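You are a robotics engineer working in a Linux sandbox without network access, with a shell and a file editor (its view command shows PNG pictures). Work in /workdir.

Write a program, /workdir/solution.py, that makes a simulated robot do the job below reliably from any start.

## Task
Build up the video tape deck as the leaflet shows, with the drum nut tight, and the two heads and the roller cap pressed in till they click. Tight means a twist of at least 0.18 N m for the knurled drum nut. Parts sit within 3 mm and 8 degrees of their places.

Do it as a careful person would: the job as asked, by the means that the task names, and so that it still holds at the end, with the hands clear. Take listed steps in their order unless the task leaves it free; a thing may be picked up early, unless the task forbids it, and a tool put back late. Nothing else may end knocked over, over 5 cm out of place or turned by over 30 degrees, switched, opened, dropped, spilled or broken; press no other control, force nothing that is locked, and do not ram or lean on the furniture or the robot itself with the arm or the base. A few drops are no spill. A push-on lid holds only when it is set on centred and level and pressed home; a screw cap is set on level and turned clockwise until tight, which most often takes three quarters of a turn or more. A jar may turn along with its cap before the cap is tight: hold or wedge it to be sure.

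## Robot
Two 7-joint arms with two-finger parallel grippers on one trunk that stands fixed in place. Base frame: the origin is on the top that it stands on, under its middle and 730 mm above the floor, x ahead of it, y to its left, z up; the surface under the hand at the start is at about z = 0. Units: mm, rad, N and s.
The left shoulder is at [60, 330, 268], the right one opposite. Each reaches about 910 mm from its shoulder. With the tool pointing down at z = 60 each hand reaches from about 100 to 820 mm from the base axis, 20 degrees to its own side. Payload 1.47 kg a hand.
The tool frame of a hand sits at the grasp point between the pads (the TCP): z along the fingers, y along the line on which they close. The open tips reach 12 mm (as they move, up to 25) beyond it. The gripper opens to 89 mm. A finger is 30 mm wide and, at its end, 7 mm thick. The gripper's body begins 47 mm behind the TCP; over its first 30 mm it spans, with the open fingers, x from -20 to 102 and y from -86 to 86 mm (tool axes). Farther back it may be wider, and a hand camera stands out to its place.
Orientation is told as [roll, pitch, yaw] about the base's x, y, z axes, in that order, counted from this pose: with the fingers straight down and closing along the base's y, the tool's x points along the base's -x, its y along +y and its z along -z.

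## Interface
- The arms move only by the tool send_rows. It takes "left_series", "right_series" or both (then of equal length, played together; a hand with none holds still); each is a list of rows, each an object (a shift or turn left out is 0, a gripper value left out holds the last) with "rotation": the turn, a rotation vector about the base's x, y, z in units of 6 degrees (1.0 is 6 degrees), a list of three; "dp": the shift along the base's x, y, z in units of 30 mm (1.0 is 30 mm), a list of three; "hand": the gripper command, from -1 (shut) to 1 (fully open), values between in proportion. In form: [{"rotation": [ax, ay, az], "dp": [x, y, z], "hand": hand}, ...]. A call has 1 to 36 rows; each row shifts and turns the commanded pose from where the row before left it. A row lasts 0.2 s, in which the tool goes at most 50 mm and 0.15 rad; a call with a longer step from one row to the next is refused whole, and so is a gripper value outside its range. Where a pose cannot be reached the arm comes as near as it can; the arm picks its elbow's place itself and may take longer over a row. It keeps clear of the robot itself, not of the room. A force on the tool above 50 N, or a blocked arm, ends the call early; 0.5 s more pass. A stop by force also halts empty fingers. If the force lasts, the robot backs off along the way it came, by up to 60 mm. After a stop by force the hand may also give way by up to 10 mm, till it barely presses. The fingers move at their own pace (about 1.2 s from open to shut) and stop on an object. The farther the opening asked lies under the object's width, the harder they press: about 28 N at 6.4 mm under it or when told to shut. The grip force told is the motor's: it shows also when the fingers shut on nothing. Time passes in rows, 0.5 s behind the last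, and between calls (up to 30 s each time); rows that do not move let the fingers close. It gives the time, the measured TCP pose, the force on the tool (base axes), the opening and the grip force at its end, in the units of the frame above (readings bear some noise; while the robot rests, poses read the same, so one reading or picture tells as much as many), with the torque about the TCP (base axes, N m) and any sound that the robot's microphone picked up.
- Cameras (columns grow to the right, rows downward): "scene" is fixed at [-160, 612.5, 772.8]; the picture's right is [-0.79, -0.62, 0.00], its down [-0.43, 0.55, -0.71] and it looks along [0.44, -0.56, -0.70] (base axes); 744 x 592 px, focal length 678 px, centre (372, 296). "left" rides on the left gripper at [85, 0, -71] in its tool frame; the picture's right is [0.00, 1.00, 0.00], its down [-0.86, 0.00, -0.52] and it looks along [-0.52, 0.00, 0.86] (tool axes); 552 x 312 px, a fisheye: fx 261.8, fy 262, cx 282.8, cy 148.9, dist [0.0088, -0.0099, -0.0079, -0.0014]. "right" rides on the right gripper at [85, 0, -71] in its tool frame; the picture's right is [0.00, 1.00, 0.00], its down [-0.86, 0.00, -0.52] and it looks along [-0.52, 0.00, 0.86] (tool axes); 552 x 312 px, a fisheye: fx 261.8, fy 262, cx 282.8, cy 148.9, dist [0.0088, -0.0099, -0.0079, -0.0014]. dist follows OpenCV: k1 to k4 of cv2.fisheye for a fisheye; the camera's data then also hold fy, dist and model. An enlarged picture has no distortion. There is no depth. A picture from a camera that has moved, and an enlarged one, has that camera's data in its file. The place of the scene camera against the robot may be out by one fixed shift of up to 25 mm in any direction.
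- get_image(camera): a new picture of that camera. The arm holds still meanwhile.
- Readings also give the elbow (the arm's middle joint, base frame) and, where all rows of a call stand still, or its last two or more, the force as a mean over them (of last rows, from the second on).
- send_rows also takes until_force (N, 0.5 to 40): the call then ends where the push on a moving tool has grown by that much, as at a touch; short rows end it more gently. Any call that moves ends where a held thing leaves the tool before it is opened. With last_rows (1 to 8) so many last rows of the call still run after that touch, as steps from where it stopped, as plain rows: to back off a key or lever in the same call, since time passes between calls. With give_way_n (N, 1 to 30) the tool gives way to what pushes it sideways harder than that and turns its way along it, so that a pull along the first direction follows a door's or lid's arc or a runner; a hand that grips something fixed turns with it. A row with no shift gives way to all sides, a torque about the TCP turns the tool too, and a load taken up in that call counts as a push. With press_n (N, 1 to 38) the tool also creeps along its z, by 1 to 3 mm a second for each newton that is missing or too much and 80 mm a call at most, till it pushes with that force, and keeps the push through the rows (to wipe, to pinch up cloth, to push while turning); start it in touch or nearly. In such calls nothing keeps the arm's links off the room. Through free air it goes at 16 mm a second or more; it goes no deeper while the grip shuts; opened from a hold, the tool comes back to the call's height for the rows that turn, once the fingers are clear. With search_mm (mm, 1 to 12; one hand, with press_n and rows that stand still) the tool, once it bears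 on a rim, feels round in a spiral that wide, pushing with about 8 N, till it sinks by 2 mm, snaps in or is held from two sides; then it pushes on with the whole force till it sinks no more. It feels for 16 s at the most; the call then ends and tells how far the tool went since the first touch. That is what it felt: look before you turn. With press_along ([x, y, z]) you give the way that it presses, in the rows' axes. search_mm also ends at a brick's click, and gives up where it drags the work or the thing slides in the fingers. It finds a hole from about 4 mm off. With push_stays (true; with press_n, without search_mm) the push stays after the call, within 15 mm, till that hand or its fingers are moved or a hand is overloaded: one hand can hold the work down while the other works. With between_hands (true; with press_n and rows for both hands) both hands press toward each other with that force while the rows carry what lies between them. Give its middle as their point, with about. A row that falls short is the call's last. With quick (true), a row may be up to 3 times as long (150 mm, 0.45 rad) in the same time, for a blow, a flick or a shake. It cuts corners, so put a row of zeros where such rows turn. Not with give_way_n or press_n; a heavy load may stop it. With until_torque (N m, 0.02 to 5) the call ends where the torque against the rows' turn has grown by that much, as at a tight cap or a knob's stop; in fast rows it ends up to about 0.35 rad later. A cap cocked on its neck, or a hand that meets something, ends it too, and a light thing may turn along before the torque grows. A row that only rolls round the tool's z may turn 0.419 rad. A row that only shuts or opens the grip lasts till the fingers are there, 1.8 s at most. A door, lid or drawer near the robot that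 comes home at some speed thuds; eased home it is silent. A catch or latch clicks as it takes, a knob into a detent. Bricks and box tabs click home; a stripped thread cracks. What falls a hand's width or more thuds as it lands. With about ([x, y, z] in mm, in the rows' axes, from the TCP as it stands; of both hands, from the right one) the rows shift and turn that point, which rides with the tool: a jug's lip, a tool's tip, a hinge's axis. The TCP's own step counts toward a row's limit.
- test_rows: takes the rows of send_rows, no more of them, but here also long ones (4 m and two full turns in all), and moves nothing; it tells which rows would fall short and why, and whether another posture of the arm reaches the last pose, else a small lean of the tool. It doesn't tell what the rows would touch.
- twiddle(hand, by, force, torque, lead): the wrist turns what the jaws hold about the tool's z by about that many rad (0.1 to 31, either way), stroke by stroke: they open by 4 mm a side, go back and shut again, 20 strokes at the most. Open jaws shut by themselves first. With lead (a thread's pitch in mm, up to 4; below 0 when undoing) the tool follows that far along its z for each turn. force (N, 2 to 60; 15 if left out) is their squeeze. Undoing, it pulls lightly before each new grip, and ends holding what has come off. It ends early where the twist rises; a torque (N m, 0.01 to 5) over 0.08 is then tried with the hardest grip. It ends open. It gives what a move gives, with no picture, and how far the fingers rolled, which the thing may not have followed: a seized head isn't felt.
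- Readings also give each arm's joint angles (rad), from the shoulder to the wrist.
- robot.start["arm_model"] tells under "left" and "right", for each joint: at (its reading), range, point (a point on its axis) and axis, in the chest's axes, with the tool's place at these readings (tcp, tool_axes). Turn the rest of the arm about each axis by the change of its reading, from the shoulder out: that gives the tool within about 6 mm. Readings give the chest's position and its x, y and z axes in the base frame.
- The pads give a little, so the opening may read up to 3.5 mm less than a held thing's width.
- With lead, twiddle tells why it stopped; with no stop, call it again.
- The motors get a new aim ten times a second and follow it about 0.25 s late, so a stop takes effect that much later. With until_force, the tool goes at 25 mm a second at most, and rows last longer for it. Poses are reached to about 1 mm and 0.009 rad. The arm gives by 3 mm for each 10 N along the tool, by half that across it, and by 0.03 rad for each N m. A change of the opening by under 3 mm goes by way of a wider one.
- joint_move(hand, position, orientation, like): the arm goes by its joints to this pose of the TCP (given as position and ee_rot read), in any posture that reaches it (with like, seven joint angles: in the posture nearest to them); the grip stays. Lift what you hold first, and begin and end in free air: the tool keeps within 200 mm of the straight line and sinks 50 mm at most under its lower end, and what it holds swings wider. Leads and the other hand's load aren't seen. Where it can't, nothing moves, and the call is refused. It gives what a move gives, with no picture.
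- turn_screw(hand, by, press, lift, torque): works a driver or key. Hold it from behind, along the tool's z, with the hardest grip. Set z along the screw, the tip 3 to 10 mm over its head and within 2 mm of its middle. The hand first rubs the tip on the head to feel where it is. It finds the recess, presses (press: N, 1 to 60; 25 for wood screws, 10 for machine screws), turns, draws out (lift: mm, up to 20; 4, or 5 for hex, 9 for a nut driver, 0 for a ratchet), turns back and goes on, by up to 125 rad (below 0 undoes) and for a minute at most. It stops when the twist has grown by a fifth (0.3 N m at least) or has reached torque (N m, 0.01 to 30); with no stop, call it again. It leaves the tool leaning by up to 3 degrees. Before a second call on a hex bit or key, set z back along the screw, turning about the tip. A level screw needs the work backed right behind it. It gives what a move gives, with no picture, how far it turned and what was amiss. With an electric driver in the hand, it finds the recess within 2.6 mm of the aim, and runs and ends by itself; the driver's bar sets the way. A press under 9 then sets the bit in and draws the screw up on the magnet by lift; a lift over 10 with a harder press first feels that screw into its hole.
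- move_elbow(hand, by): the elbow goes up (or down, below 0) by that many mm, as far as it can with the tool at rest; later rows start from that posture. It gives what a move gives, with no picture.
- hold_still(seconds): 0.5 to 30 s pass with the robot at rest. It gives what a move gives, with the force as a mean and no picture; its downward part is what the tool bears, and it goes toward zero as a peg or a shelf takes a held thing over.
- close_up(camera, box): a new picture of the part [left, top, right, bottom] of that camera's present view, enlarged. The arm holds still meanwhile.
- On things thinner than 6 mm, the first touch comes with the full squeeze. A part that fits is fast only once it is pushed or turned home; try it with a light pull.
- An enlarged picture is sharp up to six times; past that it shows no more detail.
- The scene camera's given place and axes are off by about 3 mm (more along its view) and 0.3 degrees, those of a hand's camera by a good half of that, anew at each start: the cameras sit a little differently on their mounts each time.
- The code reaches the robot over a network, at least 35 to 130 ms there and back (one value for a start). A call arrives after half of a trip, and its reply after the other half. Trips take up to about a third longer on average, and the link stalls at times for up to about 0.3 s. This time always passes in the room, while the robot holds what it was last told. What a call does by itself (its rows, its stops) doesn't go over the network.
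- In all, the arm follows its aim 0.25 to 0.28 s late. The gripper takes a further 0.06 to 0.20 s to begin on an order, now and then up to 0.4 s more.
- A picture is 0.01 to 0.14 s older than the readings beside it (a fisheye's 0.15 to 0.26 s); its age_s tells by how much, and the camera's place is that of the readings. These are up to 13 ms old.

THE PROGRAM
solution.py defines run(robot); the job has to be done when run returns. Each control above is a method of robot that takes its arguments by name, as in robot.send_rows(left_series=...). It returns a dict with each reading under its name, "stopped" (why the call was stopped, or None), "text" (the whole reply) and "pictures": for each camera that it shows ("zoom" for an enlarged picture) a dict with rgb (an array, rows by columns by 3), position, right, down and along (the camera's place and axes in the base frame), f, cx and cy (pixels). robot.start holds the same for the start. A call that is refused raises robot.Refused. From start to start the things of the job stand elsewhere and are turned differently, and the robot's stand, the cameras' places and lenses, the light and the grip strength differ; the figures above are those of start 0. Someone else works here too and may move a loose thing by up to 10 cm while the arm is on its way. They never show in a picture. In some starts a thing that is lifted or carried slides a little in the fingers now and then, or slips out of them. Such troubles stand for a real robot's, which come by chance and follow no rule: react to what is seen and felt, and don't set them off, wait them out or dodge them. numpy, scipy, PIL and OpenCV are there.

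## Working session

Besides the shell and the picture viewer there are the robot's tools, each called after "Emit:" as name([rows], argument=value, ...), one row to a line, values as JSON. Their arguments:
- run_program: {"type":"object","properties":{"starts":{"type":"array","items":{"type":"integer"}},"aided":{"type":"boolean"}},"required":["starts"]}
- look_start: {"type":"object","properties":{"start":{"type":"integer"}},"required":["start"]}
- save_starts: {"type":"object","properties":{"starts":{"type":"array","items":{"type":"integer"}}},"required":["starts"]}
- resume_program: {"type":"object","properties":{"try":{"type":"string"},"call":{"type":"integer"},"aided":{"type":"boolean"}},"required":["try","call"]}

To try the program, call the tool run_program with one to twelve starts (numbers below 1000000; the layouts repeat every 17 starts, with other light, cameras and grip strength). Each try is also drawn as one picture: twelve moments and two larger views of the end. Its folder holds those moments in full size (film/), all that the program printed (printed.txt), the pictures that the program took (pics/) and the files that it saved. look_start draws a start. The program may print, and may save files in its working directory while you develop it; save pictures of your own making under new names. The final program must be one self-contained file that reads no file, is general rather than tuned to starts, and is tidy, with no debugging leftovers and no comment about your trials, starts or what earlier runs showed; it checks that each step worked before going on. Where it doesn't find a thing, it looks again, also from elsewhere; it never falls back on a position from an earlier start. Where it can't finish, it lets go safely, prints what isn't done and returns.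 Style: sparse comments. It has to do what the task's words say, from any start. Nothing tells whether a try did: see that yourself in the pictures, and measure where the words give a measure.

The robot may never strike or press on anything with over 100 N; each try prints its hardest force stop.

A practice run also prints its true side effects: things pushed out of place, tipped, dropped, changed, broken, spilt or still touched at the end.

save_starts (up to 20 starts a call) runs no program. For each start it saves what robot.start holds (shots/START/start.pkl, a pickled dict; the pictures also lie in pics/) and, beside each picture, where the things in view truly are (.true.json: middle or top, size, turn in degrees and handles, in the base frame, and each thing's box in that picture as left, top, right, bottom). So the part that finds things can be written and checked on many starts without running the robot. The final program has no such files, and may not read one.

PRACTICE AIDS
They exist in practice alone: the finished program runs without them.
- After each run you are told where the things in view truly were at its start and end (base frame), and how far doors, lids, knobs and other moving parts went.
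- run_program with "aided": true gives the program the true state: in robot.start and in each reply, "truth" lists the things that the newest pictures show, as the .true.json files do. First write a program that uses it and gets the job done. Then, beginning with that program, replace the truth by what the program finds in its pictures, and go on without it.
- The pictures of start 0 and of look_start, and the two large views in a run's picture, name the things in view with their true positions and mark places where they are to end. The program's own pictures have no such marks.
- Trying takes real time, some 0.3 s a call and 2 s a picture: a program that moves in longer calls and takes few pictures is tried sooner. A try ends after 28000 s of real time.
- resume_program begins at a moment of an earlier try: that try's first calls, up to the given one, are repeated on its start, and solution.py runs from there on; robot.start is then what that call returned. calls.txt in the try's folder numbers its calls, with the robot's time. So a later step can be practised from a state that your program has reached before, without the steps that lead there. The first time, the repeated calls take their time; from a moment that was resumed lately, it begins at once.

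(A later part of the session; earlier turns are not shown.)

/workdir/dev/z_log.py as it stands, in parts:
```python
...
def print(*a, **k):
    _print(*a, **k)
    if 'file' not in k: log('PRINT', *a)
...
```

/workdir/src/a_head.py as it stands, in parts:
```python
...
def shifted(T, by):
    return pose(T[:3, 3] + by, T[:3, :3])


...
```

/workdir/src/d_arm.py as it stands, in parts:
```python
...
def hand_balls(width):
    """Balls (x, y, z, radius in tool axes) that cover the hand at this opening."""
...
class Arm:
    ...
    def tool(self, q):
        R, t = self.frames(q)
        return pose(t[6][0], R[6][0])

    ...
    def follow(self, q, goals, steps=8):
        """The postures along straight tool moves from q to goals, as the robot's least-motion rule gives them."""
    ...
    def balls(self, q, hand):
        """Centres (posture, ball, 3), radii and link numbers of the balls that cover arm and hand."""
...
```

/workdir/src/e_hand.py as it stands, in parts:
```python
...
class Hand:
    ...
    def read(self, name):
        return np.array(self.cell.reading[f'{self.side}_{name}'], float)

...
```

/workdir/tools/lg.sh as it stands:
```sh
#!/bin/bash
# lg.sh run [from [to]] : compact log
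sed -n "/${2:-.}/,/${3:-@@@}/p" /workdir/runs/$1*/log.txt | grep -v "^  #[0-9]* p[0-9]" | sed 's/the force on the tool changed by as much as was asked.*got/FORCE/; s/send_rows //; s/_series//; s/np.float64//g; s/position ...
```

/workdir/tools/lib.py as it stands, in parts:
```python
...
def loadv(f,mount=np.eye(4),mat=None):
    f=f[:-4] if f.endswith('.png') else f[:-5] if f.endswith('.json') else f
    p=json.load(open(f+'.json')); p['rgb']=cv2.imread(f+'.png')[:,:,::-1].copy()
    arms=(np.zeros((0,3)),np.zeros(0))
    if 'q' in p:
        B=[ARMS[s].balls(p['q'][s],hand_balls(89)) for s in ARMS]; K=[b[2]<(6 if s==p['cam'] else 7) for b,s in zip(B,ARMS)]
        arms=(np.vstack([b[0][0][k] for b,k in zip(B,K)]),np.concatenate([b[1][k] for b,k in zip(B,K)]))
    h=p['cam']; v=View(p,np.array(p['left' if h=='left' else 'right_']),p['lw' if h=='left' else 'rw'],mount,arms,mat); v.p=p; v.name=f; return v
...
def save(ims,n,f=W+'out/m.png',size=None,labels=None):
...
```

View /workdir/runs/013_start2/film.png

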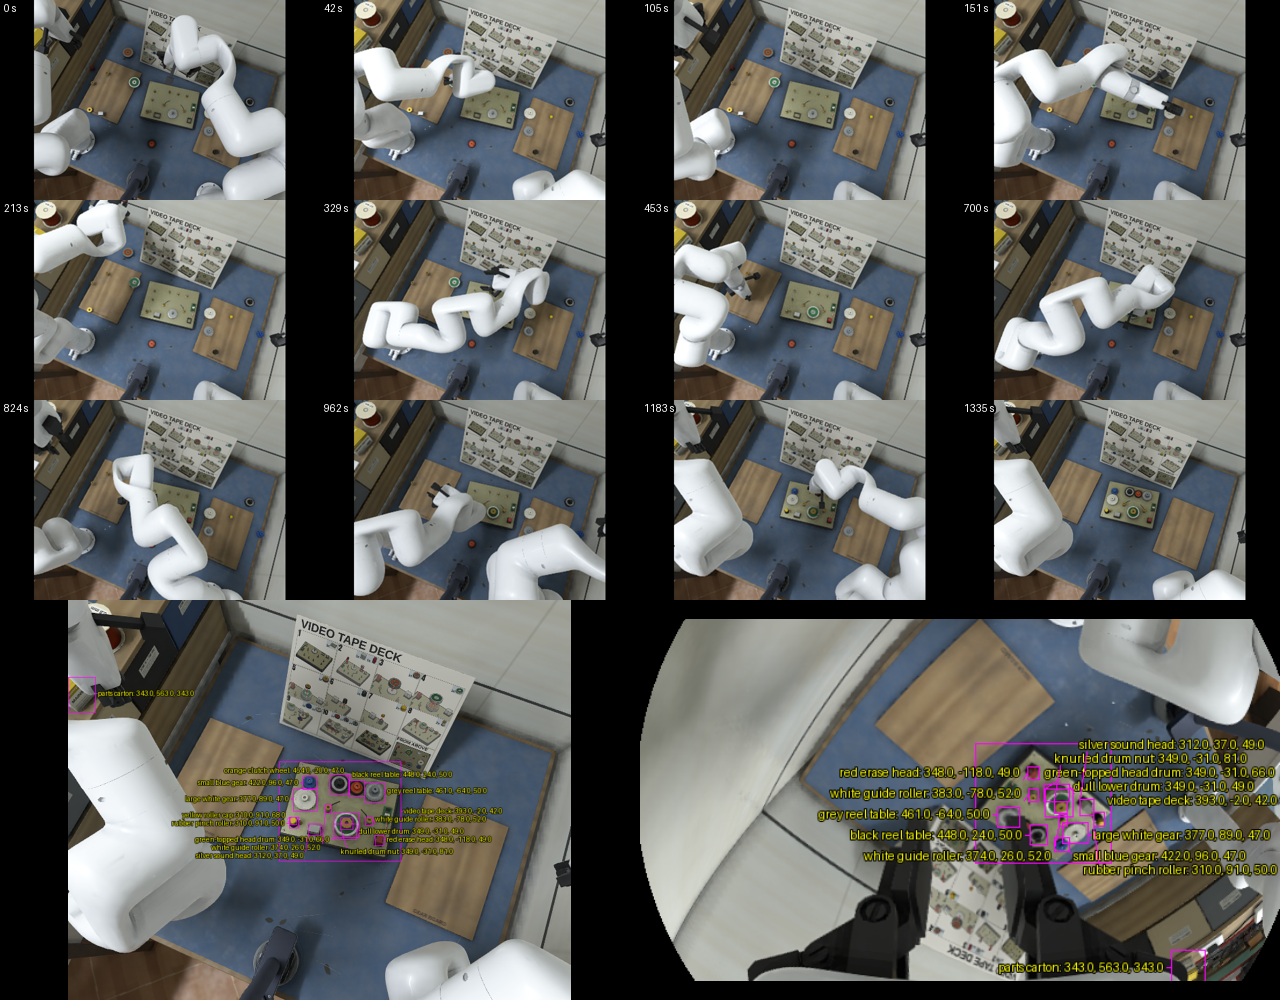

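```bash
cd /workdir && ls runs/013_start2 | grep -v '^p[0-9]' ; cat runs/013_start2/printed.txt | tail; grep -v "^  #" runs/013_start2/log.txt | sed 's/np.float64//g; s/  */ /g' | cut -c1-200 | head -220
```

```text
calls.txt
film
film.png
log.txt
pics
printed.txt
solution.py
erase head: the left arm finds no free way
drum nut: the left arm finds no free way
drum nut: the left arm finds no free way
the deck is built
727 calls 104 pics 1613 s real, 1335 s sim
>> survey
>> calibrate
>> calibrate
>> inspect sound head
 pin 1 1 [215.87 297.08 24. ] lean 0 share 0.84 edges 0.77
 pin 2 1 [215.48 297.85 24.01] lean 0 share 0.74 edges 0.78
 plan left seat ('4.9', 'pitch 0', array([ 0., 0., 39.]), (18.0)) 3s
>> take sound head
>> place sound head
 REFUSED joint_move {'hand': 'left', 'position': [468.19, 122.57, 344.34]} it found no way there; nothing moved
 REFUSED joint_move {'hand': 'left', 'position': [471.2, 122.51, 326.72]} it found no way there; nothing moved
 REFUSED joint_move {'hand': 'left', 'position': [465.72, 122.39, 356.21]} it found no way there; nothing moved
 REFUSED joint_move {'hand': 'left', 'position': [469.73, 123.01, 334.5]} it found no way there; nothing moved
 held [-0.0, -0.4, -1.2] [[1.6, -1.6, 2.8]] [0.65 0.59 0.31 0.64]
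 deck [0.06, -0.29, 0.0, 0.0, 0.0, -0.02] ((0.6688161425539846), 388)
 held [0.0, -0.2, -0.5] [[0.2, -0.5, -0.6]] [0.76 0.66 0.4 0.32]
 deck [-0.06, -0.03, 0.0, 0.0, 0.0, 0.02] ((0.623090863167318), 213)
 in (0, 0) height 7.3 of 9.5 [-0.02 0.26]
 push 6 height 6.0 False
 push 10 height 2.9 False
 push 14 height 0.6 True
>> confirm sound head
 seat [-0.1, 0.06, 1.11, 0.21, -0.15, -0.09] share 0.66 edges 0.82
>> inspect erase head
 pin 1 1 [423.61 460.37 14.76] lean 4 share 0.78 edges 0.77
 pin 2 1 [424.11 461.52 15. ] lean 0 share 0.70 edges 0.67
 plan left seat ('7.7', 'pitch -15', array([-16.47, 0. , 42.03]), (18.0)) 1s
>> take erase head
>> place erase head
 REFUSED joint_move {'hand': 'left', 'position': [484.93, 278.86, 174.36]} it found no way there; nothing moved
 REFUSED joint_move {'hand': 'left', 'position': [647.63, 30.71, 435.98]} it found no way there; nothing moved
 REFUSED joint_move {'hand': 'left', 'position': [556.26, -125.62, 376.64]} it found no way there; nothing moved
 REFUSED joint_move {'hand': 'left', 'position': [536.93, 149.96, 305.35]} it found no way there; nothing moved
 REFUSED joint_move {'hand': 'left', 'position': [545.93, -99.77, 398.68]} it found no way there; nothing moved
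 REFUSED joint_move {'hand': 'left', 'position': [585.9, 13.02, 323.46]} it found no way there; nothing moved
 REFUSED joint_move {'hand': 'left', 'position': [573.21, 19.45, 404.54]} it found no way there; nothing moved
 REFUSED joint_move {'hand': 'left', 'position': [418.78, -98.18, 229.16]} it found no way there; nothing moved
 REFUSED joint_move {'hand': 'left', 'position': [469.84, 433.28, 1024.75]} it found no way there; nothing moved
PRINT erase head: the left arm finds no free way
>> back_off
>> place erase head
 REFUSED joint_move {'hand': 'left', 'position': [583.13, 10.67, 316.39]} it found no way there; nothing moved
 REFUSED joint_move {'hand': 'left', 'position': [567.92, -112.34, 390.91]} it found no way there; nothing moved
 REFUSED joint_move {'hand': 'left', 'position': [556.52, -125.18, 376.98]} it found no way there; nothing moved
 REFUSED joint_move {'hand': 'left', 'position': [541.57, -142.01, 351.71]} it found no way there; nothing moved
 REFUSED joint_move {'hand': 'left', 'position': [585.15, 13.99, 318.98]} it found no way there; nothing moved
 REFUSED joint_move {'hand': 'left', 'position': [585.81, 14.22, 322.12]} it found no way there; nothing moved
 REFUSED joint_move {'hand': 'left', 'position': [583.13, 10.67, 316.39]} it found no way there; nothing moved
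 REFUSED joint_move {'hand': 'left', 'position': [567.92, -112.34, 390.91]} it found no way there; nothing moved
 REFUSED joint_move {'hand': 'left', 'position': [556.52, -125.18, 376.98]} it found no way there; nothing moved
 REFUSED joint_move {'hand': 'left', 'position': [541.57, -142.01, 351.71]} it found no way there; nothing moved
 REFUSED joint_move {'hand': 'left', 'position': [546.18, -99.08, 399.01]} it found no way there; nothing moved
 REFUSED joint_move {'hand': 'left', 'position': [678.46, 240.24, 567.83]} it found no way there; nothing moved
 held [-0.0, -0.6, 0.2] [[0.5, -1.2, -0.0]] [0.72 0.6 0.63 0.6 ]
 deck [-0.21, 0.09, 0.0, 0.0, 0.0, -0.13] ((0.6614622320299314), 511)
 held [0.0, 0.3, 0.6] [[-0.6, 1.2, 1.9]] [0.79 0.65 0.68 0.57]
 deck [0.18, -0.25, 0.0, 0.0, 0.0, -0.04] ((0.5713496528143533), 194)
 in (0, 0) height 6.9 of 9.5 [-0.36 -0.12]
 push 6 height 5.3 False
 push 10 height 3.9 False
 push 14 height -0.1 True
>> confirm erase head
 seat [-0.06, 0.14, -0.48, -0.04, 0.61, -0.46] share 0.68 edges 0.75
>> inspect lower drum
 pin 1 1 [582.14 323.41 9.04] lean 0 share 0.93 edges 0.90
 pin 2 1 [582.27 323.57 9.1 ] lean 0 share 0.83 edges 0.78
 plan left seat ('1.9', 'pitch 0', array([ 0. , 0. , 27.8]), (58.0)) 2s
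>> take lower drum
>> place lower drum
 held [-0.0, -0.1, -0.6] [[0.2, -0.3, -0.5]] [0.72 0.62 0.62 0.63]
 deck [0.15, 0.45, 0.0, 0.0, 0.0, 0.04] ((0.5993778349328033), 326)
 held [-0.0, 0.2, 0.2] [[-0.2, 0.3, 0.1]] [0.81 0.7 0.7 0.69]
 deck [-0.32, 0.32, 0.0, 0.0, 0.0, 0.05] ((0.6083645480339551), 126)
 in (0, 0) height 18.7 of 43.0 [0.26 0.25]
 push 4 height 8.9 False
 push 7 height 0.0 False
>> confirm lower drum
 seat [-0.01, -0.23, 0.29, 0.26, 0.23, 0.0] share 0.68 edges 0.60
>> inspect head drum
 pin 1 1 [432.9 216.34 17.05] lean 0 share 0.95 edges 0.87
 pin 2 1 [432.82 216.23 17.02] lean 0 share 0.84 edges 0.77
 plan left seat ('2.4', 'pitch 0', array([ 0. , 0. , 24.8]), (58.0)) 2s
>> take head drum
>> place head drum
 held [-0.0, -0.5, -0.1] [[-0.0, -0.5, -0.2]] [0.73 0.63 0.62 0.63]
 deck [0.34, -0.3, 0.0, 0.0, 0.0, -0.01] ((0.641812677673105), 275)
 held [-0.0, 0.0, 0.1] [[-0.0, 0.0, 0.1]] [0.79 0.68 0.68 0.31]
 deck [-0.24, 0.23, 0.0, 0.0, 0.0, 0.05] ((0.6070619342338427), 89)
 in (0, 0) height 7.1 of 25.0 [-0.27 -0.1 ]
 push 4 height 0.4 False
>> confirm head drum
 seat [-0.08, -0.18, 0.7, 0.13, -0.41, 0.0] share 0.83 edges 0.84
>> inspect drum nut
 pin 1 1 [212.2 362.53 16.02] lean 0 share 0.77 edges 0.62
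 pin 2 1 [212.19 362.64 16.02] lean 0 share 0.75 edges 0.65
 plan left seat ('5.9', 'pitch 0', array([ 0. , 0. , 28.55]), (26.0)) 0s
>> take drum nut
>> place drum nut
 REFUSED joint_move {'hand': 'left', 'position': [348.39, -31.23, 141.81]} it found no way there; nothing moved
 REFUSED joint_move {'hand': 'left', 'position': [348.32, -31.19, 141.81]} it found no way there; nothing moved
 REFUSED joint_move {'hand': 'left', 'position': [348.26, -31.13, 141.81]} it found no way there; nothing moved
 REFUSED joint_move {'hand': 'left', 'position': [348.22, -31.06, 141.81]} it found no way there; nothing moved
 REFUSED joint_move {'hand': 'left', 'position': [348.47, -31.25, 141.81]} it found no way there; nothing moved
 REFUSED joint_move {'hand': 'left', 'position': [348.19, -30.98, 141.81]} it found no way there; nothing moved
 REFUSED joint_move {'hand': 'left', 'position': [348.39, -31.23, 141.81]} it found no way there; nothing moved
 REFUSED joint_move {'hand': 'left', 'position': [348.39, -31.23, 141.81]} it found no way there; nothing moved
 REFUSED joint_move {'hand': 'left', 'position': [348.32, -31.19, 141.81]} it found no way there; nothing moved
 REFUSED joint_move {'hand': 'left', 'position': [348.26, -31.13, 141.81]} it found no way there; nothing moved
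 REFUSED joint_move {'hand': 'left', 'position': [348.22, -31.06, 141.81]} it found no way there; nothing moved
 REFUSED joint_move {'hand': 'left', 'position': [348.32, -31.19, 141.81]} it found no way there; nothing moved
PRINT drum nut: the left arm finds no free way
>> back_off
>> place drum nut
 REFUSED joint_move {'hand': 'left', 'position': [348.39, -31.23, 141.81]} it found no way there; nothing moved
 REFUSED joint_move {'hand': 'left', 'position': [348.32, -31.19, 141.81]} it found no way there; nothing moved
 REFUSED joint_move {'hand': 'left', 'position': [348.26, -31.13, 141.81]} it found no way there; nothing moved
 REFUSED joint_move {'hand': 'left', 'position': [348.22, -31.06, 141.81]} it found no way there; nothing moved
 REFUSED joint_move {'hand': 'left', 'position': [348.47, -31.25, 141.81]} it found no way there; nothing moved
 REFUSED joint_move {'hand': 'left', 'position': [348.19, -30.98, 141.81]} it found no way there; nothing moved
 REFUSED joint_move {'hand': 'left', 'position': [348.39, -31.23, 141.81]} it found no way there; nothing moved
 REFUSED joint_move {'hand': 'left', 'position': [348.39, -31.23, 141.81]} it found no way there; nothing moved
 REFUSED joint_move {'hand': 'left', 'position': [348.32, -31.19, 141.81]} it found no way there; nothing moved
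 REFUSED joint_move {'hand': 'left', 'position': [348.26, -31.13, 141.81]} it found no way there; nothing moved
 REFUSED joint_move {'hand': 'left', 'position': [348.22, -31.06, 141.81]} it found no way there; nothing moved
 REFUSED joint_move {'hand': 'left', 'position': [348.32, -31.19, 141.81]} it found no way there; nothing moved
PRINT drum nut: the left arm finds no free way
>> back_off
>> set_down drum nut
 held [-0.0, -0.2, 0.3] [[-1.2, 0.9, -0.2]] [0.59 0.51 0.5 0.5 ]
>> inspect drum nut
 pin 1 1 [310.58 321.67 16.02] lean 0 share 0.85 edges 0.68
 pin 2 1 [310.45 321.61 16.02] lean 0 share 0.77 edges 0.65
 plan left seat ('3.5', 'pitch 0', array([ 0. , 0. , 28.55]), (26.0)) 1s
>> take drum nut
>> place drum nut
 held [-0.0, 0.0, 0.5] [[-2.1, 2.1, -0.4]] [0.61 0.55 0.48 0.53]
 deck [-0.03, -0.3, 0.0, 0.0, 0.0, -0.04] ((0.6754007013534313), 386)
 held [-0.0, 0.1, 0.1] [[-2.3, 2.1, -1.3]] [0.62 0.52 0.5 0.5 ]
 deck [0.21, -0.29, 0.0, 0.0, 0.0, -0.05] ((0.6382309872625556), 162)
 in (0, 0) height 7.4 of 9.0 [-0.31 -0.07]
>> screw drum nut
 stop at stroke 19 height 0
 tighten 0.27 stopped in row 11 (left hand): the torque grew by the amount asked; the commanded pose is now the measured one -0.3203632438089272
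>> confirm drum nut
 seat [-0.09, 0.05, -0.13, -0.07, -0.27, 0.01] share 0.66 edges 0.63
>> inspect pinch roller
 pin 1 1 [ 257.41 -286.65 20.05] lean 0 share 0.91 edges 0.84
 pin 2 1 [ 257.39 -286.76 20.06] lean 0 share 0.86 edges 0.76
 plan right seat ('4.4', 'pitch 0', array([ 0. , 0. , 33.85]), (22.0)) 4s
>> take pinch roller
>> place pinch roller
 held [-0.0, 0.1, -0.9] [[-2.0, 1.7, -2.3]] [0.67 0.64 0.63 0.63]
 deck [0.04, 0.2, 0.0, 0.0, 0.0, 0.21] ((0.6255708615148445), 298)
 held [-0.0, -0.1, -0.3] [[-1.6, 1.3, -1.0]] [0.73 0.66 0.65 0.65]
 deck [-0.08, -0.29, 0.0, 0.0, 0.0, 0.08] ((0.6465196463035203), 121)
 in (0, 0) height 13.9 of 31.0 [ 0.05 -0.17]
 push 4 height 5.9 False
 push 7 height -0.1 False
>> confirm pinch roller
 seat [-0.05, 0.08, 0.44, -0.51, 0.94, 0.0] share 0.80 edges 0.81
>> inspect roller cap
 pin 1 1 [ 452.15 -306.21 15. ] lean 0 share 0.91 edges 0.81
 pin 2 1 [ 452.1 -306.34 15.01] lean 0 share 0.78 edges 0.67
 plan right seat ('4.3', 'pitch 0', array([ 0., 0., 31.]), (16.0)) 2s
>> take roller cap
>> place roller cap
 held [-0.0, -0.8, 0.2] [[0.8, -1.8, 1.2]] [0.53 0.42 0.48 0.45]
 deck [-0.06, 0.01, 0.0, 0.0, 0.0, 0.01] ((0.5452816201956003), 243)
 held [-0.0, 0.2, 0.2] [[-5.2, 5.4, -2.0]] [0.54 0.44 0.48 0.47]
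 deck [0.11, 0.07, 0.0, 0.0, 0.0, -0.03] ((0.6360471674292302), 128)
 in (0, 0) height 2.2 of 9.0 [0.35 0.33]
 push 6 height 2.2 False
 push 10 height 0.9 True
>> confirm roller cap
 seat [0.01, 0.01, 0.82, -0.05, 0.35, -0.0] share 0.65 edges 0.74
>> inspect guide roller
 pin 1 1 [423.3 367.63 22.42] lean 4 share 0.92 edges 0.86
 pin 2 1 [423.35 366.96 21.52] lean 0 share 0.70 edges 0.78
 plan left seat ('2.3', 'pitch 0', array([ 0., 0., 36.]), (15.0)) 3s
>> take guide roller
>> place guide roller
 held [-0.0, -0.1, -0.2] [[-1.2, 0.8, -0.9]] [0.6 0.53 0.5 0.51]
 deck [0.09, 0.02, 0.0, 0.0, 0.0, -0.38] ((0.6145210070244699), 329)
 held [-0.0, -0.0, -0.2] [[-1.3, 0.9, -0.8]] [0.73 0.64 0.57 0.64]
 deck [-0.27, -0.24, 0.0, 0.0, 0.0, -0.12] ((0.5715617731123266), 157)
 in (0, 0) height 5.5 of 21.0 [-0.22 0.05]
 push 4 height 0.2 False
>> confirm guide roller
 seat [-0.05, 0.17, 0.67, -0.34, 0.54, 0.0] share 0.73 edges 0.66
>> inspect guide roller
 pin 1 1 [344.66 412.88 21.52] lean 0 share 0.66 edges 0.85
 pin 2 1 [344.52 412.88 21.51] lean 0 share 0.62 edges 0.80
 plan left seat ('3.7', 'pitch 0', array([ 0., 0., 33.]), (15.0)) 3s
>> take guide roller
>> place guide roller
 held [-0.0, -0.2, -0.1] [[-0.3, -0.2, -0.5]] [0.68 0.6 0.53 0.61]
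 deck [0.04, 0.46, 0.0, 0.0, 0.0, 0.28] ((0.6152240560229615), 337)
 held [-0.0, -0.0, -0.0] [[-2.2, 2.2, 0.3]] [0.7 0.62 0.54 0.62]
 deck [0.01, -0.02, 0.0, 0.0, 0.0, 0.04] ((0.6561921844246241), 242)
 in (0, 0) height 6.3 of 21.0 [-0.38 0.1 ]
 push 4 height 0.2 False
>> confirm guide roller
 seat [0.07, 0.08, 1.05, -0.59, -1.17, 0.0] share 0.76 edges 0.76
>> inspect small gear
 pin 1 1 [ 426.24 -468.17 10.03] lean 0 share 0.68 edges 0.43
 pin 2 1 [ 426.43 -468.15 10.04] lean 0 share 0.70 edges 0.43
 plan right seat ('6.2', 'pitch -15', array([-6.47, 0. , 39.03]), (15.8)) 0s
>> take small gear
>> place small gear
 held [-0.0, -0.1, 0.6] [[-4.1, 4.5, 1.1]] [0.5 0.45 0.45 0.38]
 deck [0.19, -0.11, 0.0, 0.0, 0.0, 0.07] ((0.6043674378395232), 375)
 held [0.0, 0.1, 0.2] [[0.2, 0.2, 1.1]] [0.52 0.44 0.44 0.3 ]
 deck [-0.2, 0.27, 0.0, 0.0, 0.0, -0.03] ((0.6048699698046125), 189)
 in (0, 0) height 4.7 of 19.0 [0.07 0.11]
 push 4 height -0.0 False
>> confirm small gear
 seat [0.03, 0.03, -0.11, -0.02, 0.38, 0.0] share 0.59 edges 0.37
>> inspect large gear
 pin 1 1 [ 428.25 -202.51 19.04] lean 0 share 0.73 edges 0.41
 pin 2 1 [ 428.35 -202.39 19.02] lean 0 share 0.73 edges 0.37
```

```bash
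cd /workdir && W=260 tools/lg.sh 013_start2 '>> screw' '>> confirm' | tail -22; echo; W=240 tools/lg.sh 013_start0 '>> inspect' | head -70
```

```text
 #378 749s left=15 -> [348.9 -31.7 104.7] F[-0.9 -0.4 1.4] M[-0.01 0.02 0.03] w33.8 g0 
 #379 750s left=1 -> [348.6 -30.9 104.2] F[0.3 -0.3 0.1] M[0.03 -0.03 0.04] w33.8 g0 
 #380 750s left=1 -> [350.0 -30.5 104.8] F[0.2 0.1 -0.1] M[0.02 0.0 0.01] w33.8 g0 
 #381 751s left=1 -> [349.5 -30.8 104.7] F[-0.3 0.0 0.0] M[-0.02 0.01 -0.01] w33.8 g0 
 #382 752s left=1 -> [348.2 -31.4 103.3] F[0.8 0.6 -0.2] M[0.01 0.0 0.02] w33.8 g0 
 #383 753s left=1 -> [348.3 -31.3 103.3] F[-0.2 -0.1 -0.2] M[0.02 0.0 0.01] w33.8 g0 
 #384 754s left=1 -> [348.8 -32.1 103.6] F[-0.4 -0.7 -1.4] M[-0.02 0.04 0.0] w33.8 g0 
 #385 754s left=1 -> [349.7 -31.7 103.4] F[0.6 0.9 0.0] M[0.01 0.01 -0.01] w33.8 g0 
 #386 756s left=2 -> [349.2 -31.8 104.1] F[-2.3 -0.6 0.3] M[0.02 -0.03 -0.01] w26.4 g25 
 #387 760s left=29 until_torque=0.1 -> [348.8 -31.1 104.2] F[-0.1 -0.3 -0.2] M[0.01 -0.04 -0.11] w26.1 g26 stopped in row 16 (left hand): the torque grew by the amount asked; the commanded pose is now the measured one
 stop at stroke 19 height 0
 #388 761s left=2 -> [348.9 -31.1 104.2] F[0.2 -0.3 -0.8] M[0.0 0.0 0.0] w34.2 g0 
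 #389 764s left=8 -> [348.7 -30.5 103.3] F[-0.2 -0.6 0.0] M[-0.06 -0.02 0.0] w34.2 g0 
 #390 764s left=1 -> [349.9 -30.0 102.9] F[-0.1 -0.7 -0.4] M[0.03 -0.01 0.02] w34.2 g0 
 #391 765s left=1 -> [349.7 -30.1 101.7] F[-0.6 -0.6 -0.3] M[0.0 0.04 0.01] w34.2 g0 
 #392 766s left=1 -> [348.8 -31.9 103.3] F[-0.5 0.9 -0.1] M[-0.02 0.01 -0.01] w34.2 g0 
 #393 768s left=2 -> [349.2 -31.9 103.4] F[-0.7 1.0 -0.2] M[-0.02 0.07 -0.03] w26.8 g26 
 #394 773s left=35 until_torque=0.27 -> [348.9 -31.9 103.3] F[0.8 0.4 0.2] M[0.01 0.16 0.0] w26.8 g26 stopped in row 11 (left hand): the torque grew by the amount asked; the commanded pose is now the measured one
 tighten 0.27 stopped in row 11 (left hand): the torque grew by the amount asked; the commanded pose is now the measured one -0.32
 #395 774s left=2 -> [348.9 -31.9 103.3] F[0.8 0.6 0.0] M[0.03 0.03 0.03] w40.1 g0 
 #396 776s left=6 until_force=12 -> [350.2 -31.7 128.8] F[0.4 1.0 0.5] M[0.01 0.04 0.0] w40.1 g0 
>> confirm drum nut

>> inspect sound head
 #67 127s joint_move hand=left -> [462.3 188.4 138.5] F[-0.3 -0.1 0.9] M[0.01 -0.01 0.01] w88.7 g0 
 pin 1 1 [411.53 168.34 9.02] lean 90 share 0.95 edges 0.96
 #70 133s joint_move hand=left -> [451.4 87.5 327.8] F[0.0 0.2 0.3] M[-0.02 -0.01 0.01] w88.7 g0 
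 #71 136s joint_move hand=left -> [382.2 3.2 130.2] F[-0.3 0.0 0.2] M[0.02 -0.02 0.02] w88.7 g0 
 pin 2 1 [411.52 168.37 9.03] lean 90 share 0.75 edges 0.73
 plan left stand ('13.9' 'pitch 75' array([ 0.  28.71 23.84]) (26.0)) 3s
>> take sound head
 #74 143s left=2 -> [382.3 3.1 130.5] F[0.4 -0.3 0.4] M[0.02 0.05 -0.02] w39.7 g0 
 #75 147s joint_move hand=left -> [418.9 157.2 130.7] F[-0.9 0.3 -0.1] M[0.0 0.0 0.02] w39.7 g0 
 #76 148s left=2 -> [418.9 157.2 130.5] F[-0.8 -0.9 0.3] M[-0.01 -0.01 -0.02] w33.3 g0 
 #77 152s left=16 until_force=5 -> [418.8 158.1 54.0] F[-0.4 0.3 -0.3] M[-0.01 0.01 -0.01] w33.3 g0 
 #80 154s left=1 -> [419.4 157.2 54.1] F[0.2 0.1 0.2] M[0.02 -0.01 0.02] w33.3 g0 
 #81 155s left=4 until_force=5 -> [416.9 161.6 37.8] F[-0.7 -0.2 -0.1] M[-0.01 0.02 -0.02] w33.3 g0 
 #82 157s left=2 -> [416.7 161.6 37.8] F[-0.2 0.4 -0.2] M[0.01 0.0 0.0] w25.9 g28 
 #83 162s left=24 until_force=12 -> [417.1 161.5 154.7] F[0.0 0.3 -0.8] M[0.0 0.02 0.0] w25.9 g27 
>> set_down sound head
 REFUSED joint_move {'hand': 'left' 'position': [414.84 274.34 134.49]} it found no way there; nothing moved
 #84 164s joint_move hand=left -> [444.5 295.7 204.5] F[-0.1 -0.4 -0.3] M[0.02 -0.01 0.02] w25.9 g28 
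 #85 168s joint_move hand=left -> [315.2 254.0 134.4] F[0.7 0.6 -0.2] M[-0.02 -0.02 -0.03] w25.9 g28 
 held [0.0 -0.3 0.4] [[0.6 -0.7 0.7]] [0.69 0.59 0.49 0.57]
 #88 174s left=20 until_force=5 -> [314.4 255.0 40.4] F[0.0 -0.2 -0.3] M[-0.02 -0.08 0.0] w25.9 g28 stopped in row 20 (left hand): FORCE
PRINT sound head: the hand met something
>> back_off
 #90 180s left=19 until_force=12 -> [314.3 254.2 134.1] F[-0.6 -0.1 0.0] M[0.02 -0.03 -0.03] w25.9 g28 
>> set_down sound head
 #91 181s joint_move hand=left -> [294.4 253.5 135.1] F[-0.1 -0.2 -0.9] M[-0.02 0.04 0.01] w25.9 g28 
 held [0.0 -0.0 0.1] [[0.3 -0.3 0.3]] [0.72 0.61 0.51 0.61]
 #94 187s left=20 until_force=5 -> [294.0 253.4 40.1] F[0.1 1.0 0.1] M[0.03 -0.07 -0.01] w25.9 g28 stopped in row 20 (left hand): FORCE
PRINT sound head: the hand met something
>> back_off
 #96 194s left=19 until_force=12 -> [294.5 254.1 133.4] F[0.2 0.1 -0.3] M[-0.05 0.0 -0.02] w25.9 g28 
>> set_down sound head
 #97 195s joint_move hand=left -> [294.5 254.2 134.6] F[-0.1 0.6 -0.9] M[0.0 0.01 -0.01] w25.9 g28 
 held [0.0 0.0 -0.1] [[0.5 -0.4 0.1]] [0.67 0.57 0.49 0.57]
 #100 201s left=20 until_force=5 -> [293.9 254.2 39.9] F[0.1 -0.1 -0.5] M[0.03 -0.04 0.01] w25.9 g28 stopped in row 20 (left hand): FORCE
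PRINT sound head: the hand met something
>> back_off
 #102 208s left=19 until_force=12 -> [294.4 254.2 134.7] F[0.3 -0.1 0.2] M[-0.01 0.02 -0.02] w25.9 g28 
>> set_down sound head
 #103 209s joint_move hand=left -> [294.5 254.2 134.4] F[-0.7 0.5 -0.1] M[0.0 -0.02 0.03] w25.9 g28 
 held [0.0 -0.1 -0.0] [[0.5 -0.6 0.2]] [0.72 0.62 0.54 0.6 ]
 #106 215s left=20 until_force=5 -> [295.0 254.3 40.0] F[0.1 -0.2 -0.2] M[0.04 -0.05 0.03] w25.9 g28 stopped in row 20 (left hand): FORCE
PRINT sound head: the hand met something
>> back_off
 #108 221s left=19 until_force=12 -> [293.4 254.0 135.5] F[-0.3 -0.8 -0.8] M[-0.01 -0.01 0.03] w25.9 g28 
>> set_down sound head
 #109 222s joint_move hand=left -> [294.3 253.9 134.2] F[1.0 0.8 1.0] M[-0.02 0.01 -0.05] w25.9 g28 
 held [0.0 0.0 0.1] [[0.4 -0.3 0.2]] [0.68 0.58 0.51 0.58]
 #112 229s left=20 until_force=5 -> [294.4 254.4 40.2] F[-0.7 1.1 -0.4] M[0.0 0.01 0.03] w25.9 g27 stopped in row 20 (left hand): FORCE
PRINT sound head: the hand met something
>> back_off
 #114 235s left=19 until_force=12 -> [294.8 253.6 134.8] F[0.2 -0.2 0.0] M[0.03 0.0 -0.03] w25.9 g28 
>> set_down sound head
 #115 236s joint_move hand=left -> [294.3 254.2 134.8] F[-0.3 0.3 -0.6] M[-0.03 -0.01 0.0] w25.9 g28 
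 held [0.0 -0.0 -0.0] [[0.4 -0.4 0.2]] [0.7 0.6 0.51 0.59]
 #118 242s left=20 until_force=5 -> [294.8 254.0 39.9] F[0.1 -0.7 0.0] M[0.0 -0.04 0.0] w25.9 g28 stopped in row 20 (left hand): FORCE
PRINT sound head: the hand met something
>> back_off
 #120 249s left=19 until_force=12 -> [295.1 254.4 134.7] F[-0.6 0.1 -0.8] M[0.01 0.01 0.04] w25.9 g28 
>> set_down sound head
 #121 250s joint_move hand=left -> [295.0 254.1 134.7] F[-0.8 -0.5 -0.9] M[-0.04 0.0 -0.01] w25.9 g28 
 held [0.0 -0.0 -0.0] [[-0.2 0.2 -0.0]] [0.67 0.56 0.5 0.57]
 #124 256s left=20 until_force=5 -> [294.1 253.9 40.8] F[-0.2 0.2 -0.2] M[0.03 -0.02 0.0] w25.9 g28 stopped in row 20 (left hand): FORCE
PRINT sound head: the hand met something
>> back_off
 #126 263s left=19 until_force=12 -> [294.4 254.0 133.9] F[0.8 -0.2 -0.1] M[0.03 0.0 0.01] w25.9 g28 
>> set_down sound head
 #127 264s joint_move hand=left -> [294.6 253.8 134.7] F[0.5 0.3 0.1] M[-0.02 -0.03 -0.04] w25.9 g28 
 held [0.0 -0.0 -0.0] [[0.8 -0.8 0.2]] [0.73 0.61 0.52 0.62]
```

```bash
cd /workdir && ls runs/013_start0/film runs/013_start0/pics | head -40; grep -n "#8[5-9] " runs/013_start0/log.txt | cut -c1-600; sed -n 85,92p runs/013_start0/calls.txt | cut -c1-400
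```

```text
runs/013_start0/film:
00_0s.png
01_24s.png
02_42s.png
03_66s.png
04_83s.png
05_102s.png
06_133s.png
07_162s.png
08_201s.png
09_256s.png
10_304s.png
11_361s.png

runs/013_start0/pics:
000_left.json
000_left.png
000_right.json
000_right.png
000_scene.json
000_scene.png
006_zoom.json
006_zoom.png
009_zoom.json
009_zoom.png
013_zoom.json
013_zoom.png
016_zoom.json
016_zoom.png
025_zoom.json
025_zoom.png
028_zoom.json
028_zoom.png
032_zoom.json
032_zoom.png
036_zoom.json
036_zoom.png
041_zoom.json
041_zoom.png
046_zoom.json
76:  #85 168s joint_move hand=left position=[314.84, 254.34, 134.49] -> [315.2, 254.0, 134.4] F[0.7, 0.6, -0.2] M[-0.02, -0.02, -0.03] w25.9 g28 
77:  #87 p019 left
79:  #88 174s send_rows left_series=20 until_force=5 -> [314.4, 255.0, 40.4] F[0.0, -0.2, -0.3] M[-0.02, -0.08, 0.0] w25.9 g28 stopped in row 20 (left hand): the force on the tool changed by as much as was asked; the commanded pose now lies on the row's line, as far along as the tool got
85 167.5 s joint_move
86 168.5 s hold_still
87 168.6 s close_up
88 173.6 s send_rows
89 175.7 s hold_still
90 180.0 s send_rows
91 181.2 s joint_move
92 182.2 s hold_still
```

View /workdir/runs/013_start0/film.png

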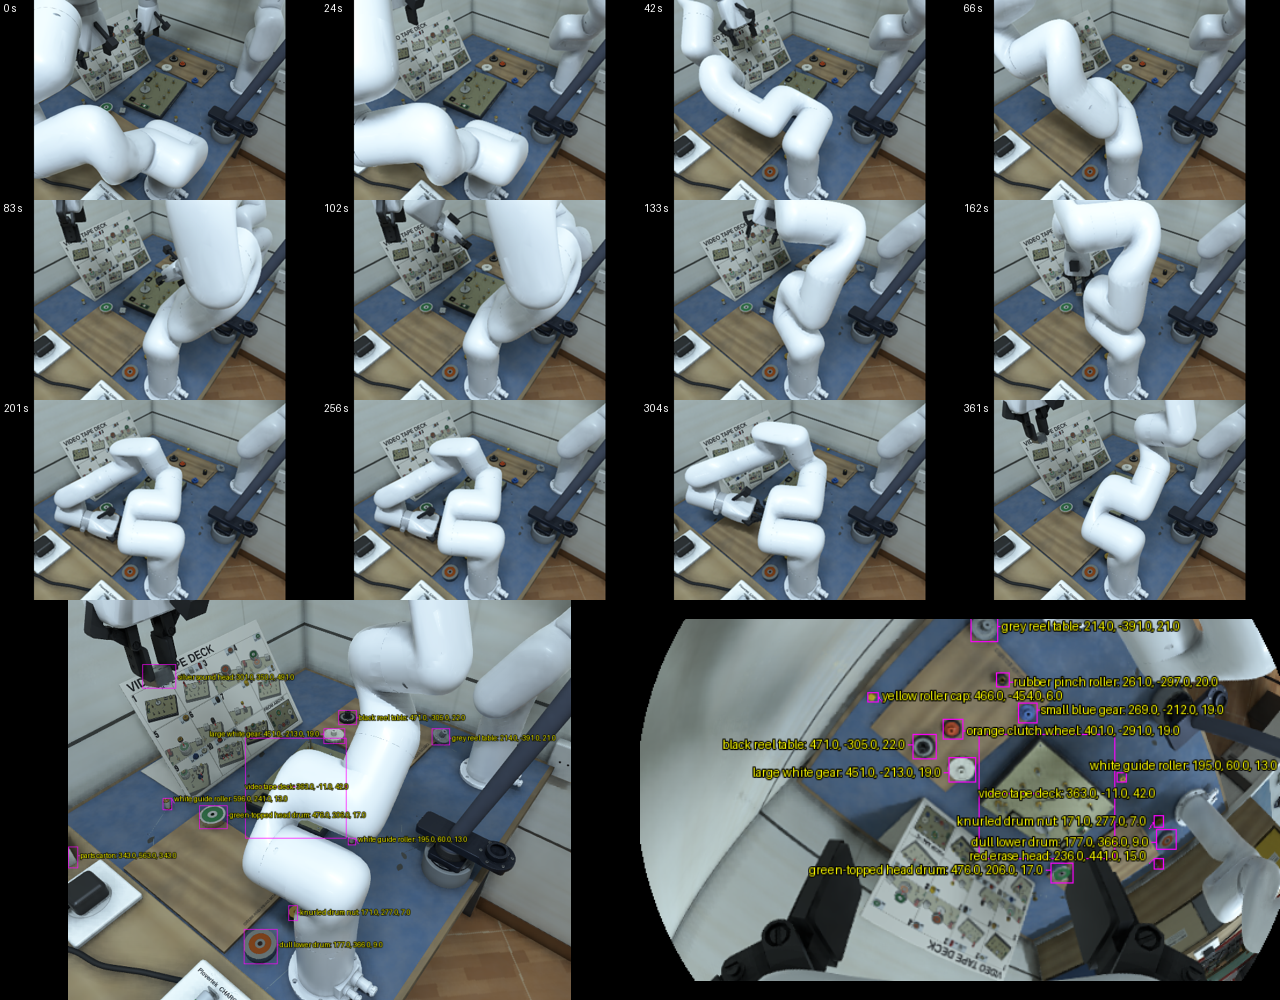

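```bash
cd /workdir && ls runs/013_start0/ | head -20; ls runs/013_start0/pics | tail -8; cat tools/lib.py
```

```text
calls.txt
film
film.png
log.txt
p000.json
p000.png
p001.json
p001.png
p002.json
p002.png
p003.json
p003.png
p004.json
p004.png
p005.json
p005.png
p006.json
p006.png
p007.json
p007.png
180_zoom.json
180_zoom.png
186_zoom.json
186_zoom.png
193_zoom.json
193_zoom.png
200_zoom.json
200_zoom.png
import sys,json,glob,os,time
W='/workdir/'
for _f in sorted(glob.glob(W+'src/[a-h]_*.py')): exec(compile(open(_f).read(),_f,'exec'))
np.set_printoptions(precision=2,suppress=True,linewidth=200)
import pickle
START=pickle.load(open(W+'shots/0/start.pkl','rb')); ARMS={s:Arm(s,START) for s in ('left','right')}
def loadv(f,mount=np.eye(4),mat=None):
    f=f[:-4] if f.endswith('.png') else f[:-5] if f.endswith('.json') else f
    p=json.load(open(f+'.json')); p['rgb']=cv2.imread(f+'.png')[:,:,::-1].copy()
    arms=(np.zeros((0,3)),np.zeros(0))
    if 'q' in p:
        B=[ARMS[s].balls(p['q'][s],hand_balls(89)) for s in ARMS]; K=[b[2]<(6 if s==p['cam'] else 7) for b,s in zip(B,ARMS)]
        arms=(np.vstack([b[0][0][k] for b,k in zip(B,K)]),np.concatenate([b[1][k] for b,k in zip(B,K)]))
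    h=p['cam']; v=View(p,np.array(p['left' if h=='left' else 'right_']),p['lw' if h=='left' else 'rw'],mount,arms,mat); v.p=p; v.name=f; return v
def overlay(v,items,scale=1,crop=None):
    im=cv2.resize(v.rgb,None,fx=scale,fy=scale,interpolation=cv2.INTER_CUBIC)
    for sh,T in items:
        P,_=v.edges(sh,T)
        for u in (v.project(apply(T,P))+.5)*scale-.5: cv2.circle(im,(int(u[0]*16),int(u[1]*16)),10,(255,0,255),-1,cv2.LINE_AA,4)
    if crop is not None:
        X,size=crop; u=(v.project(np.array(X))+.5)*scale; h=size/2/v.pixel_size(np.array(X))*scale
        im=cv2.getRectSubPix(im,(int(2*h),int(2*h)),tuple(map(float,u)))
    return im
def save(ims,n,f=W+'out/m.png',size=None,labels=None):
    if size: ims=[cv2.resize(i,(size,size*i.shape[0]//i.shape[1]),interpolation=cv2.INTER_AREA) for i in ims]
    h=max(i.shape[0] for i in ims); w=max(i.shape[1] for i in ims); M=np.zeros((h*((len(ims)+n-1)//n),w*n,3),np.uint8)
    for k,i in enumerate(ims):
        i=np.ascontiguousarray(i)
        if labels: cv2.putText(i,str(labels[k]),(2,11),0,.38,(255,255,0),1,cv2.LINE_AA)
        M[h*(k//n):h*(k//n)+i.shape[0],w*(k%n):w*(k%n)+i.shape[1]]=i
    cv2.imwrite(f,M[:,:,::-1])
```

```bash
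cd /workdir && cat > /tmp/a.py <<'E'
exec(open('/workdir/tools/lib.py').read())
v=loadv('runs/013_start0/p019'); print(v.tool, v.p['q'])
for t in v.p['truth']: print(t['name'],t['centre'],t.get('size'))
arm=ARMS['left']; q=np.array(v.p['q']['left'])
g=shifted(v.tool,[0,0,40-v.tool[2,3]])
tr,miss=arm.follow(q,g); q2=tr[0,-1]; print(q2)
c,r,l=arm.balls(q2,hand_balls(26)); 
o=np.argsort(c[0][:,2]-r)
for k in o[:60]:
    if l[k]>0 and (r[k]>8): print(l[k],c[0][k],r[k],c[0][k][2]-r[k])
save([v.rgb],1)
E
python3 /tmp/a.py
```

```text
[[ -0.23  -0.5   -0.84 315.2 ]
 [ -0.13   0.87  -0.48 254.  ]
 [  0.97   0.    -0.26 134.6 ]
 [  0.     0.     0.     1.  ]] {'left': [-2.135, -1.353, 1.735, 1.923, 0.78, 2.534, 2.496], 'right': [-0.075, -0.55, -0.002, 1.66, -0.005, 2.03, 2.276]}
video tape deck [363.0, -11.0, 42.0] [270.0, 200.0, 83.0]
large white gear [451.0, -213.0, 19.0] [55.0, 55.0, 20.0]
small blue gear [269.0, -212.0, 19.0] [33.0, 33.0, 20.0]
grey reel table [214.0, -391.0, 21.0] [50.0, 50.0, 26.0]
black reel table [471.0, -305.0, 22.0] [50.0, 50.0, 26.0]
orange clutch wheel [401.0, -291.0, 19.0] [38.0, 38.0, 20.0]
dull lower drum [177.0, 366.0, 9.0] [58.0, 58.0, 18.0]
green-topped head drum [476.0, 206.0, 17.0] [58.0, 58.0, 16.0]
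white guide roller [596.0, 241.0, 13.0] [15.0, 15.0, 25.0]
white guide roller [195.0, 60.0, 13.0] [15.0, 15.0, 25.0]
rubber pinch roller [261.0, -297.0, 20.0] [22.0, 21.0, 22.0]
knurled drum nut [171.0, 277.0, 7.0] [27.0, 26.0, 14.0]
red erase head [236.0, 441.0, 15.0] [14.0, 18.0, 30.0]
silver sound head [290.0, 240.0, 126.0] [26.0, 18.0, 30.0]
yellow roller cap [466.0, -454.0, 6.0] [16.0, 16.0, 12.0]
drum and head board [370.0, 305.0, 5.0] [220.0, 300.0, 9.0]
[-2.18 -1.5   1.88  1.88  0.99  2.45  2.54]
6 [352.15 248.72  47.96] 19.0 28.95711539190657
6 [329.21 288.59  47.98] 19.0 28.981194958075392
6 [400.79 275.54  63.02] 30.0 33.018130812020225
6 [388.82 296.34  63.03] 30.0 33.03069406393439
6 [376.86 317.15  63.04] 30.0 33.043257315848564
6 [385.38 259.75  57.26] 24.0 33.25732091899381
6 [375.41 277.09  57.27] 24.0 33.26779029558895
6 [365.43 294.43  57.28] 24.0 33.27825967218409
6 [355.46 311.76  57.29] 24.0 33.28872904877923
6 [378.03 246.3   53.71] 19.0 34.70693243950809
6 [340.13 312.18  53.75] 19.0 34.74671607056962
6 [419.39 295.47  70.09] 35.0 35.08854879726249
6 [403.44 323.2   70.11] 35.0 35.105299799814716
6 [432.33 321.36  76.64] 41.0 35.63973007132027
6 [384.6  263.92  57.64] 17.0 40.63889752913417
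6 [358.67 308.99  57.67] 17.0 40.66611790828154
6 [453.25 333.39  83.18] 41.0 42.18253584410195
5 [463.12 339.07  86.27] 40.0 46.2707401688549
5 [492.4  355.91  95.43] 40.0 55.430668250749235
5 [521.68 372.75 104.59] 40.0 64.59059633264359
5 [551.8  390.08 114.01] 41.0 73.01223664544919
5 [546.4  368.85 124.47] 41.0 83.4671991429704
5 [541.   347.61 134.92] 41.0 93.9221616404916
6 [406.53 306.5  110.01] 13.0 97.01131784503968
6 [395.34 300.06 116.87] 13.0 103.8711788133057
6 [384.15 293.62 123.73] 13.0 110.73103978157171
5 [538.58 315.8  155.29] 42.0 113.28614239187644
6 [372.96 287.18 130.59] 13.0 117.59090074983772
```

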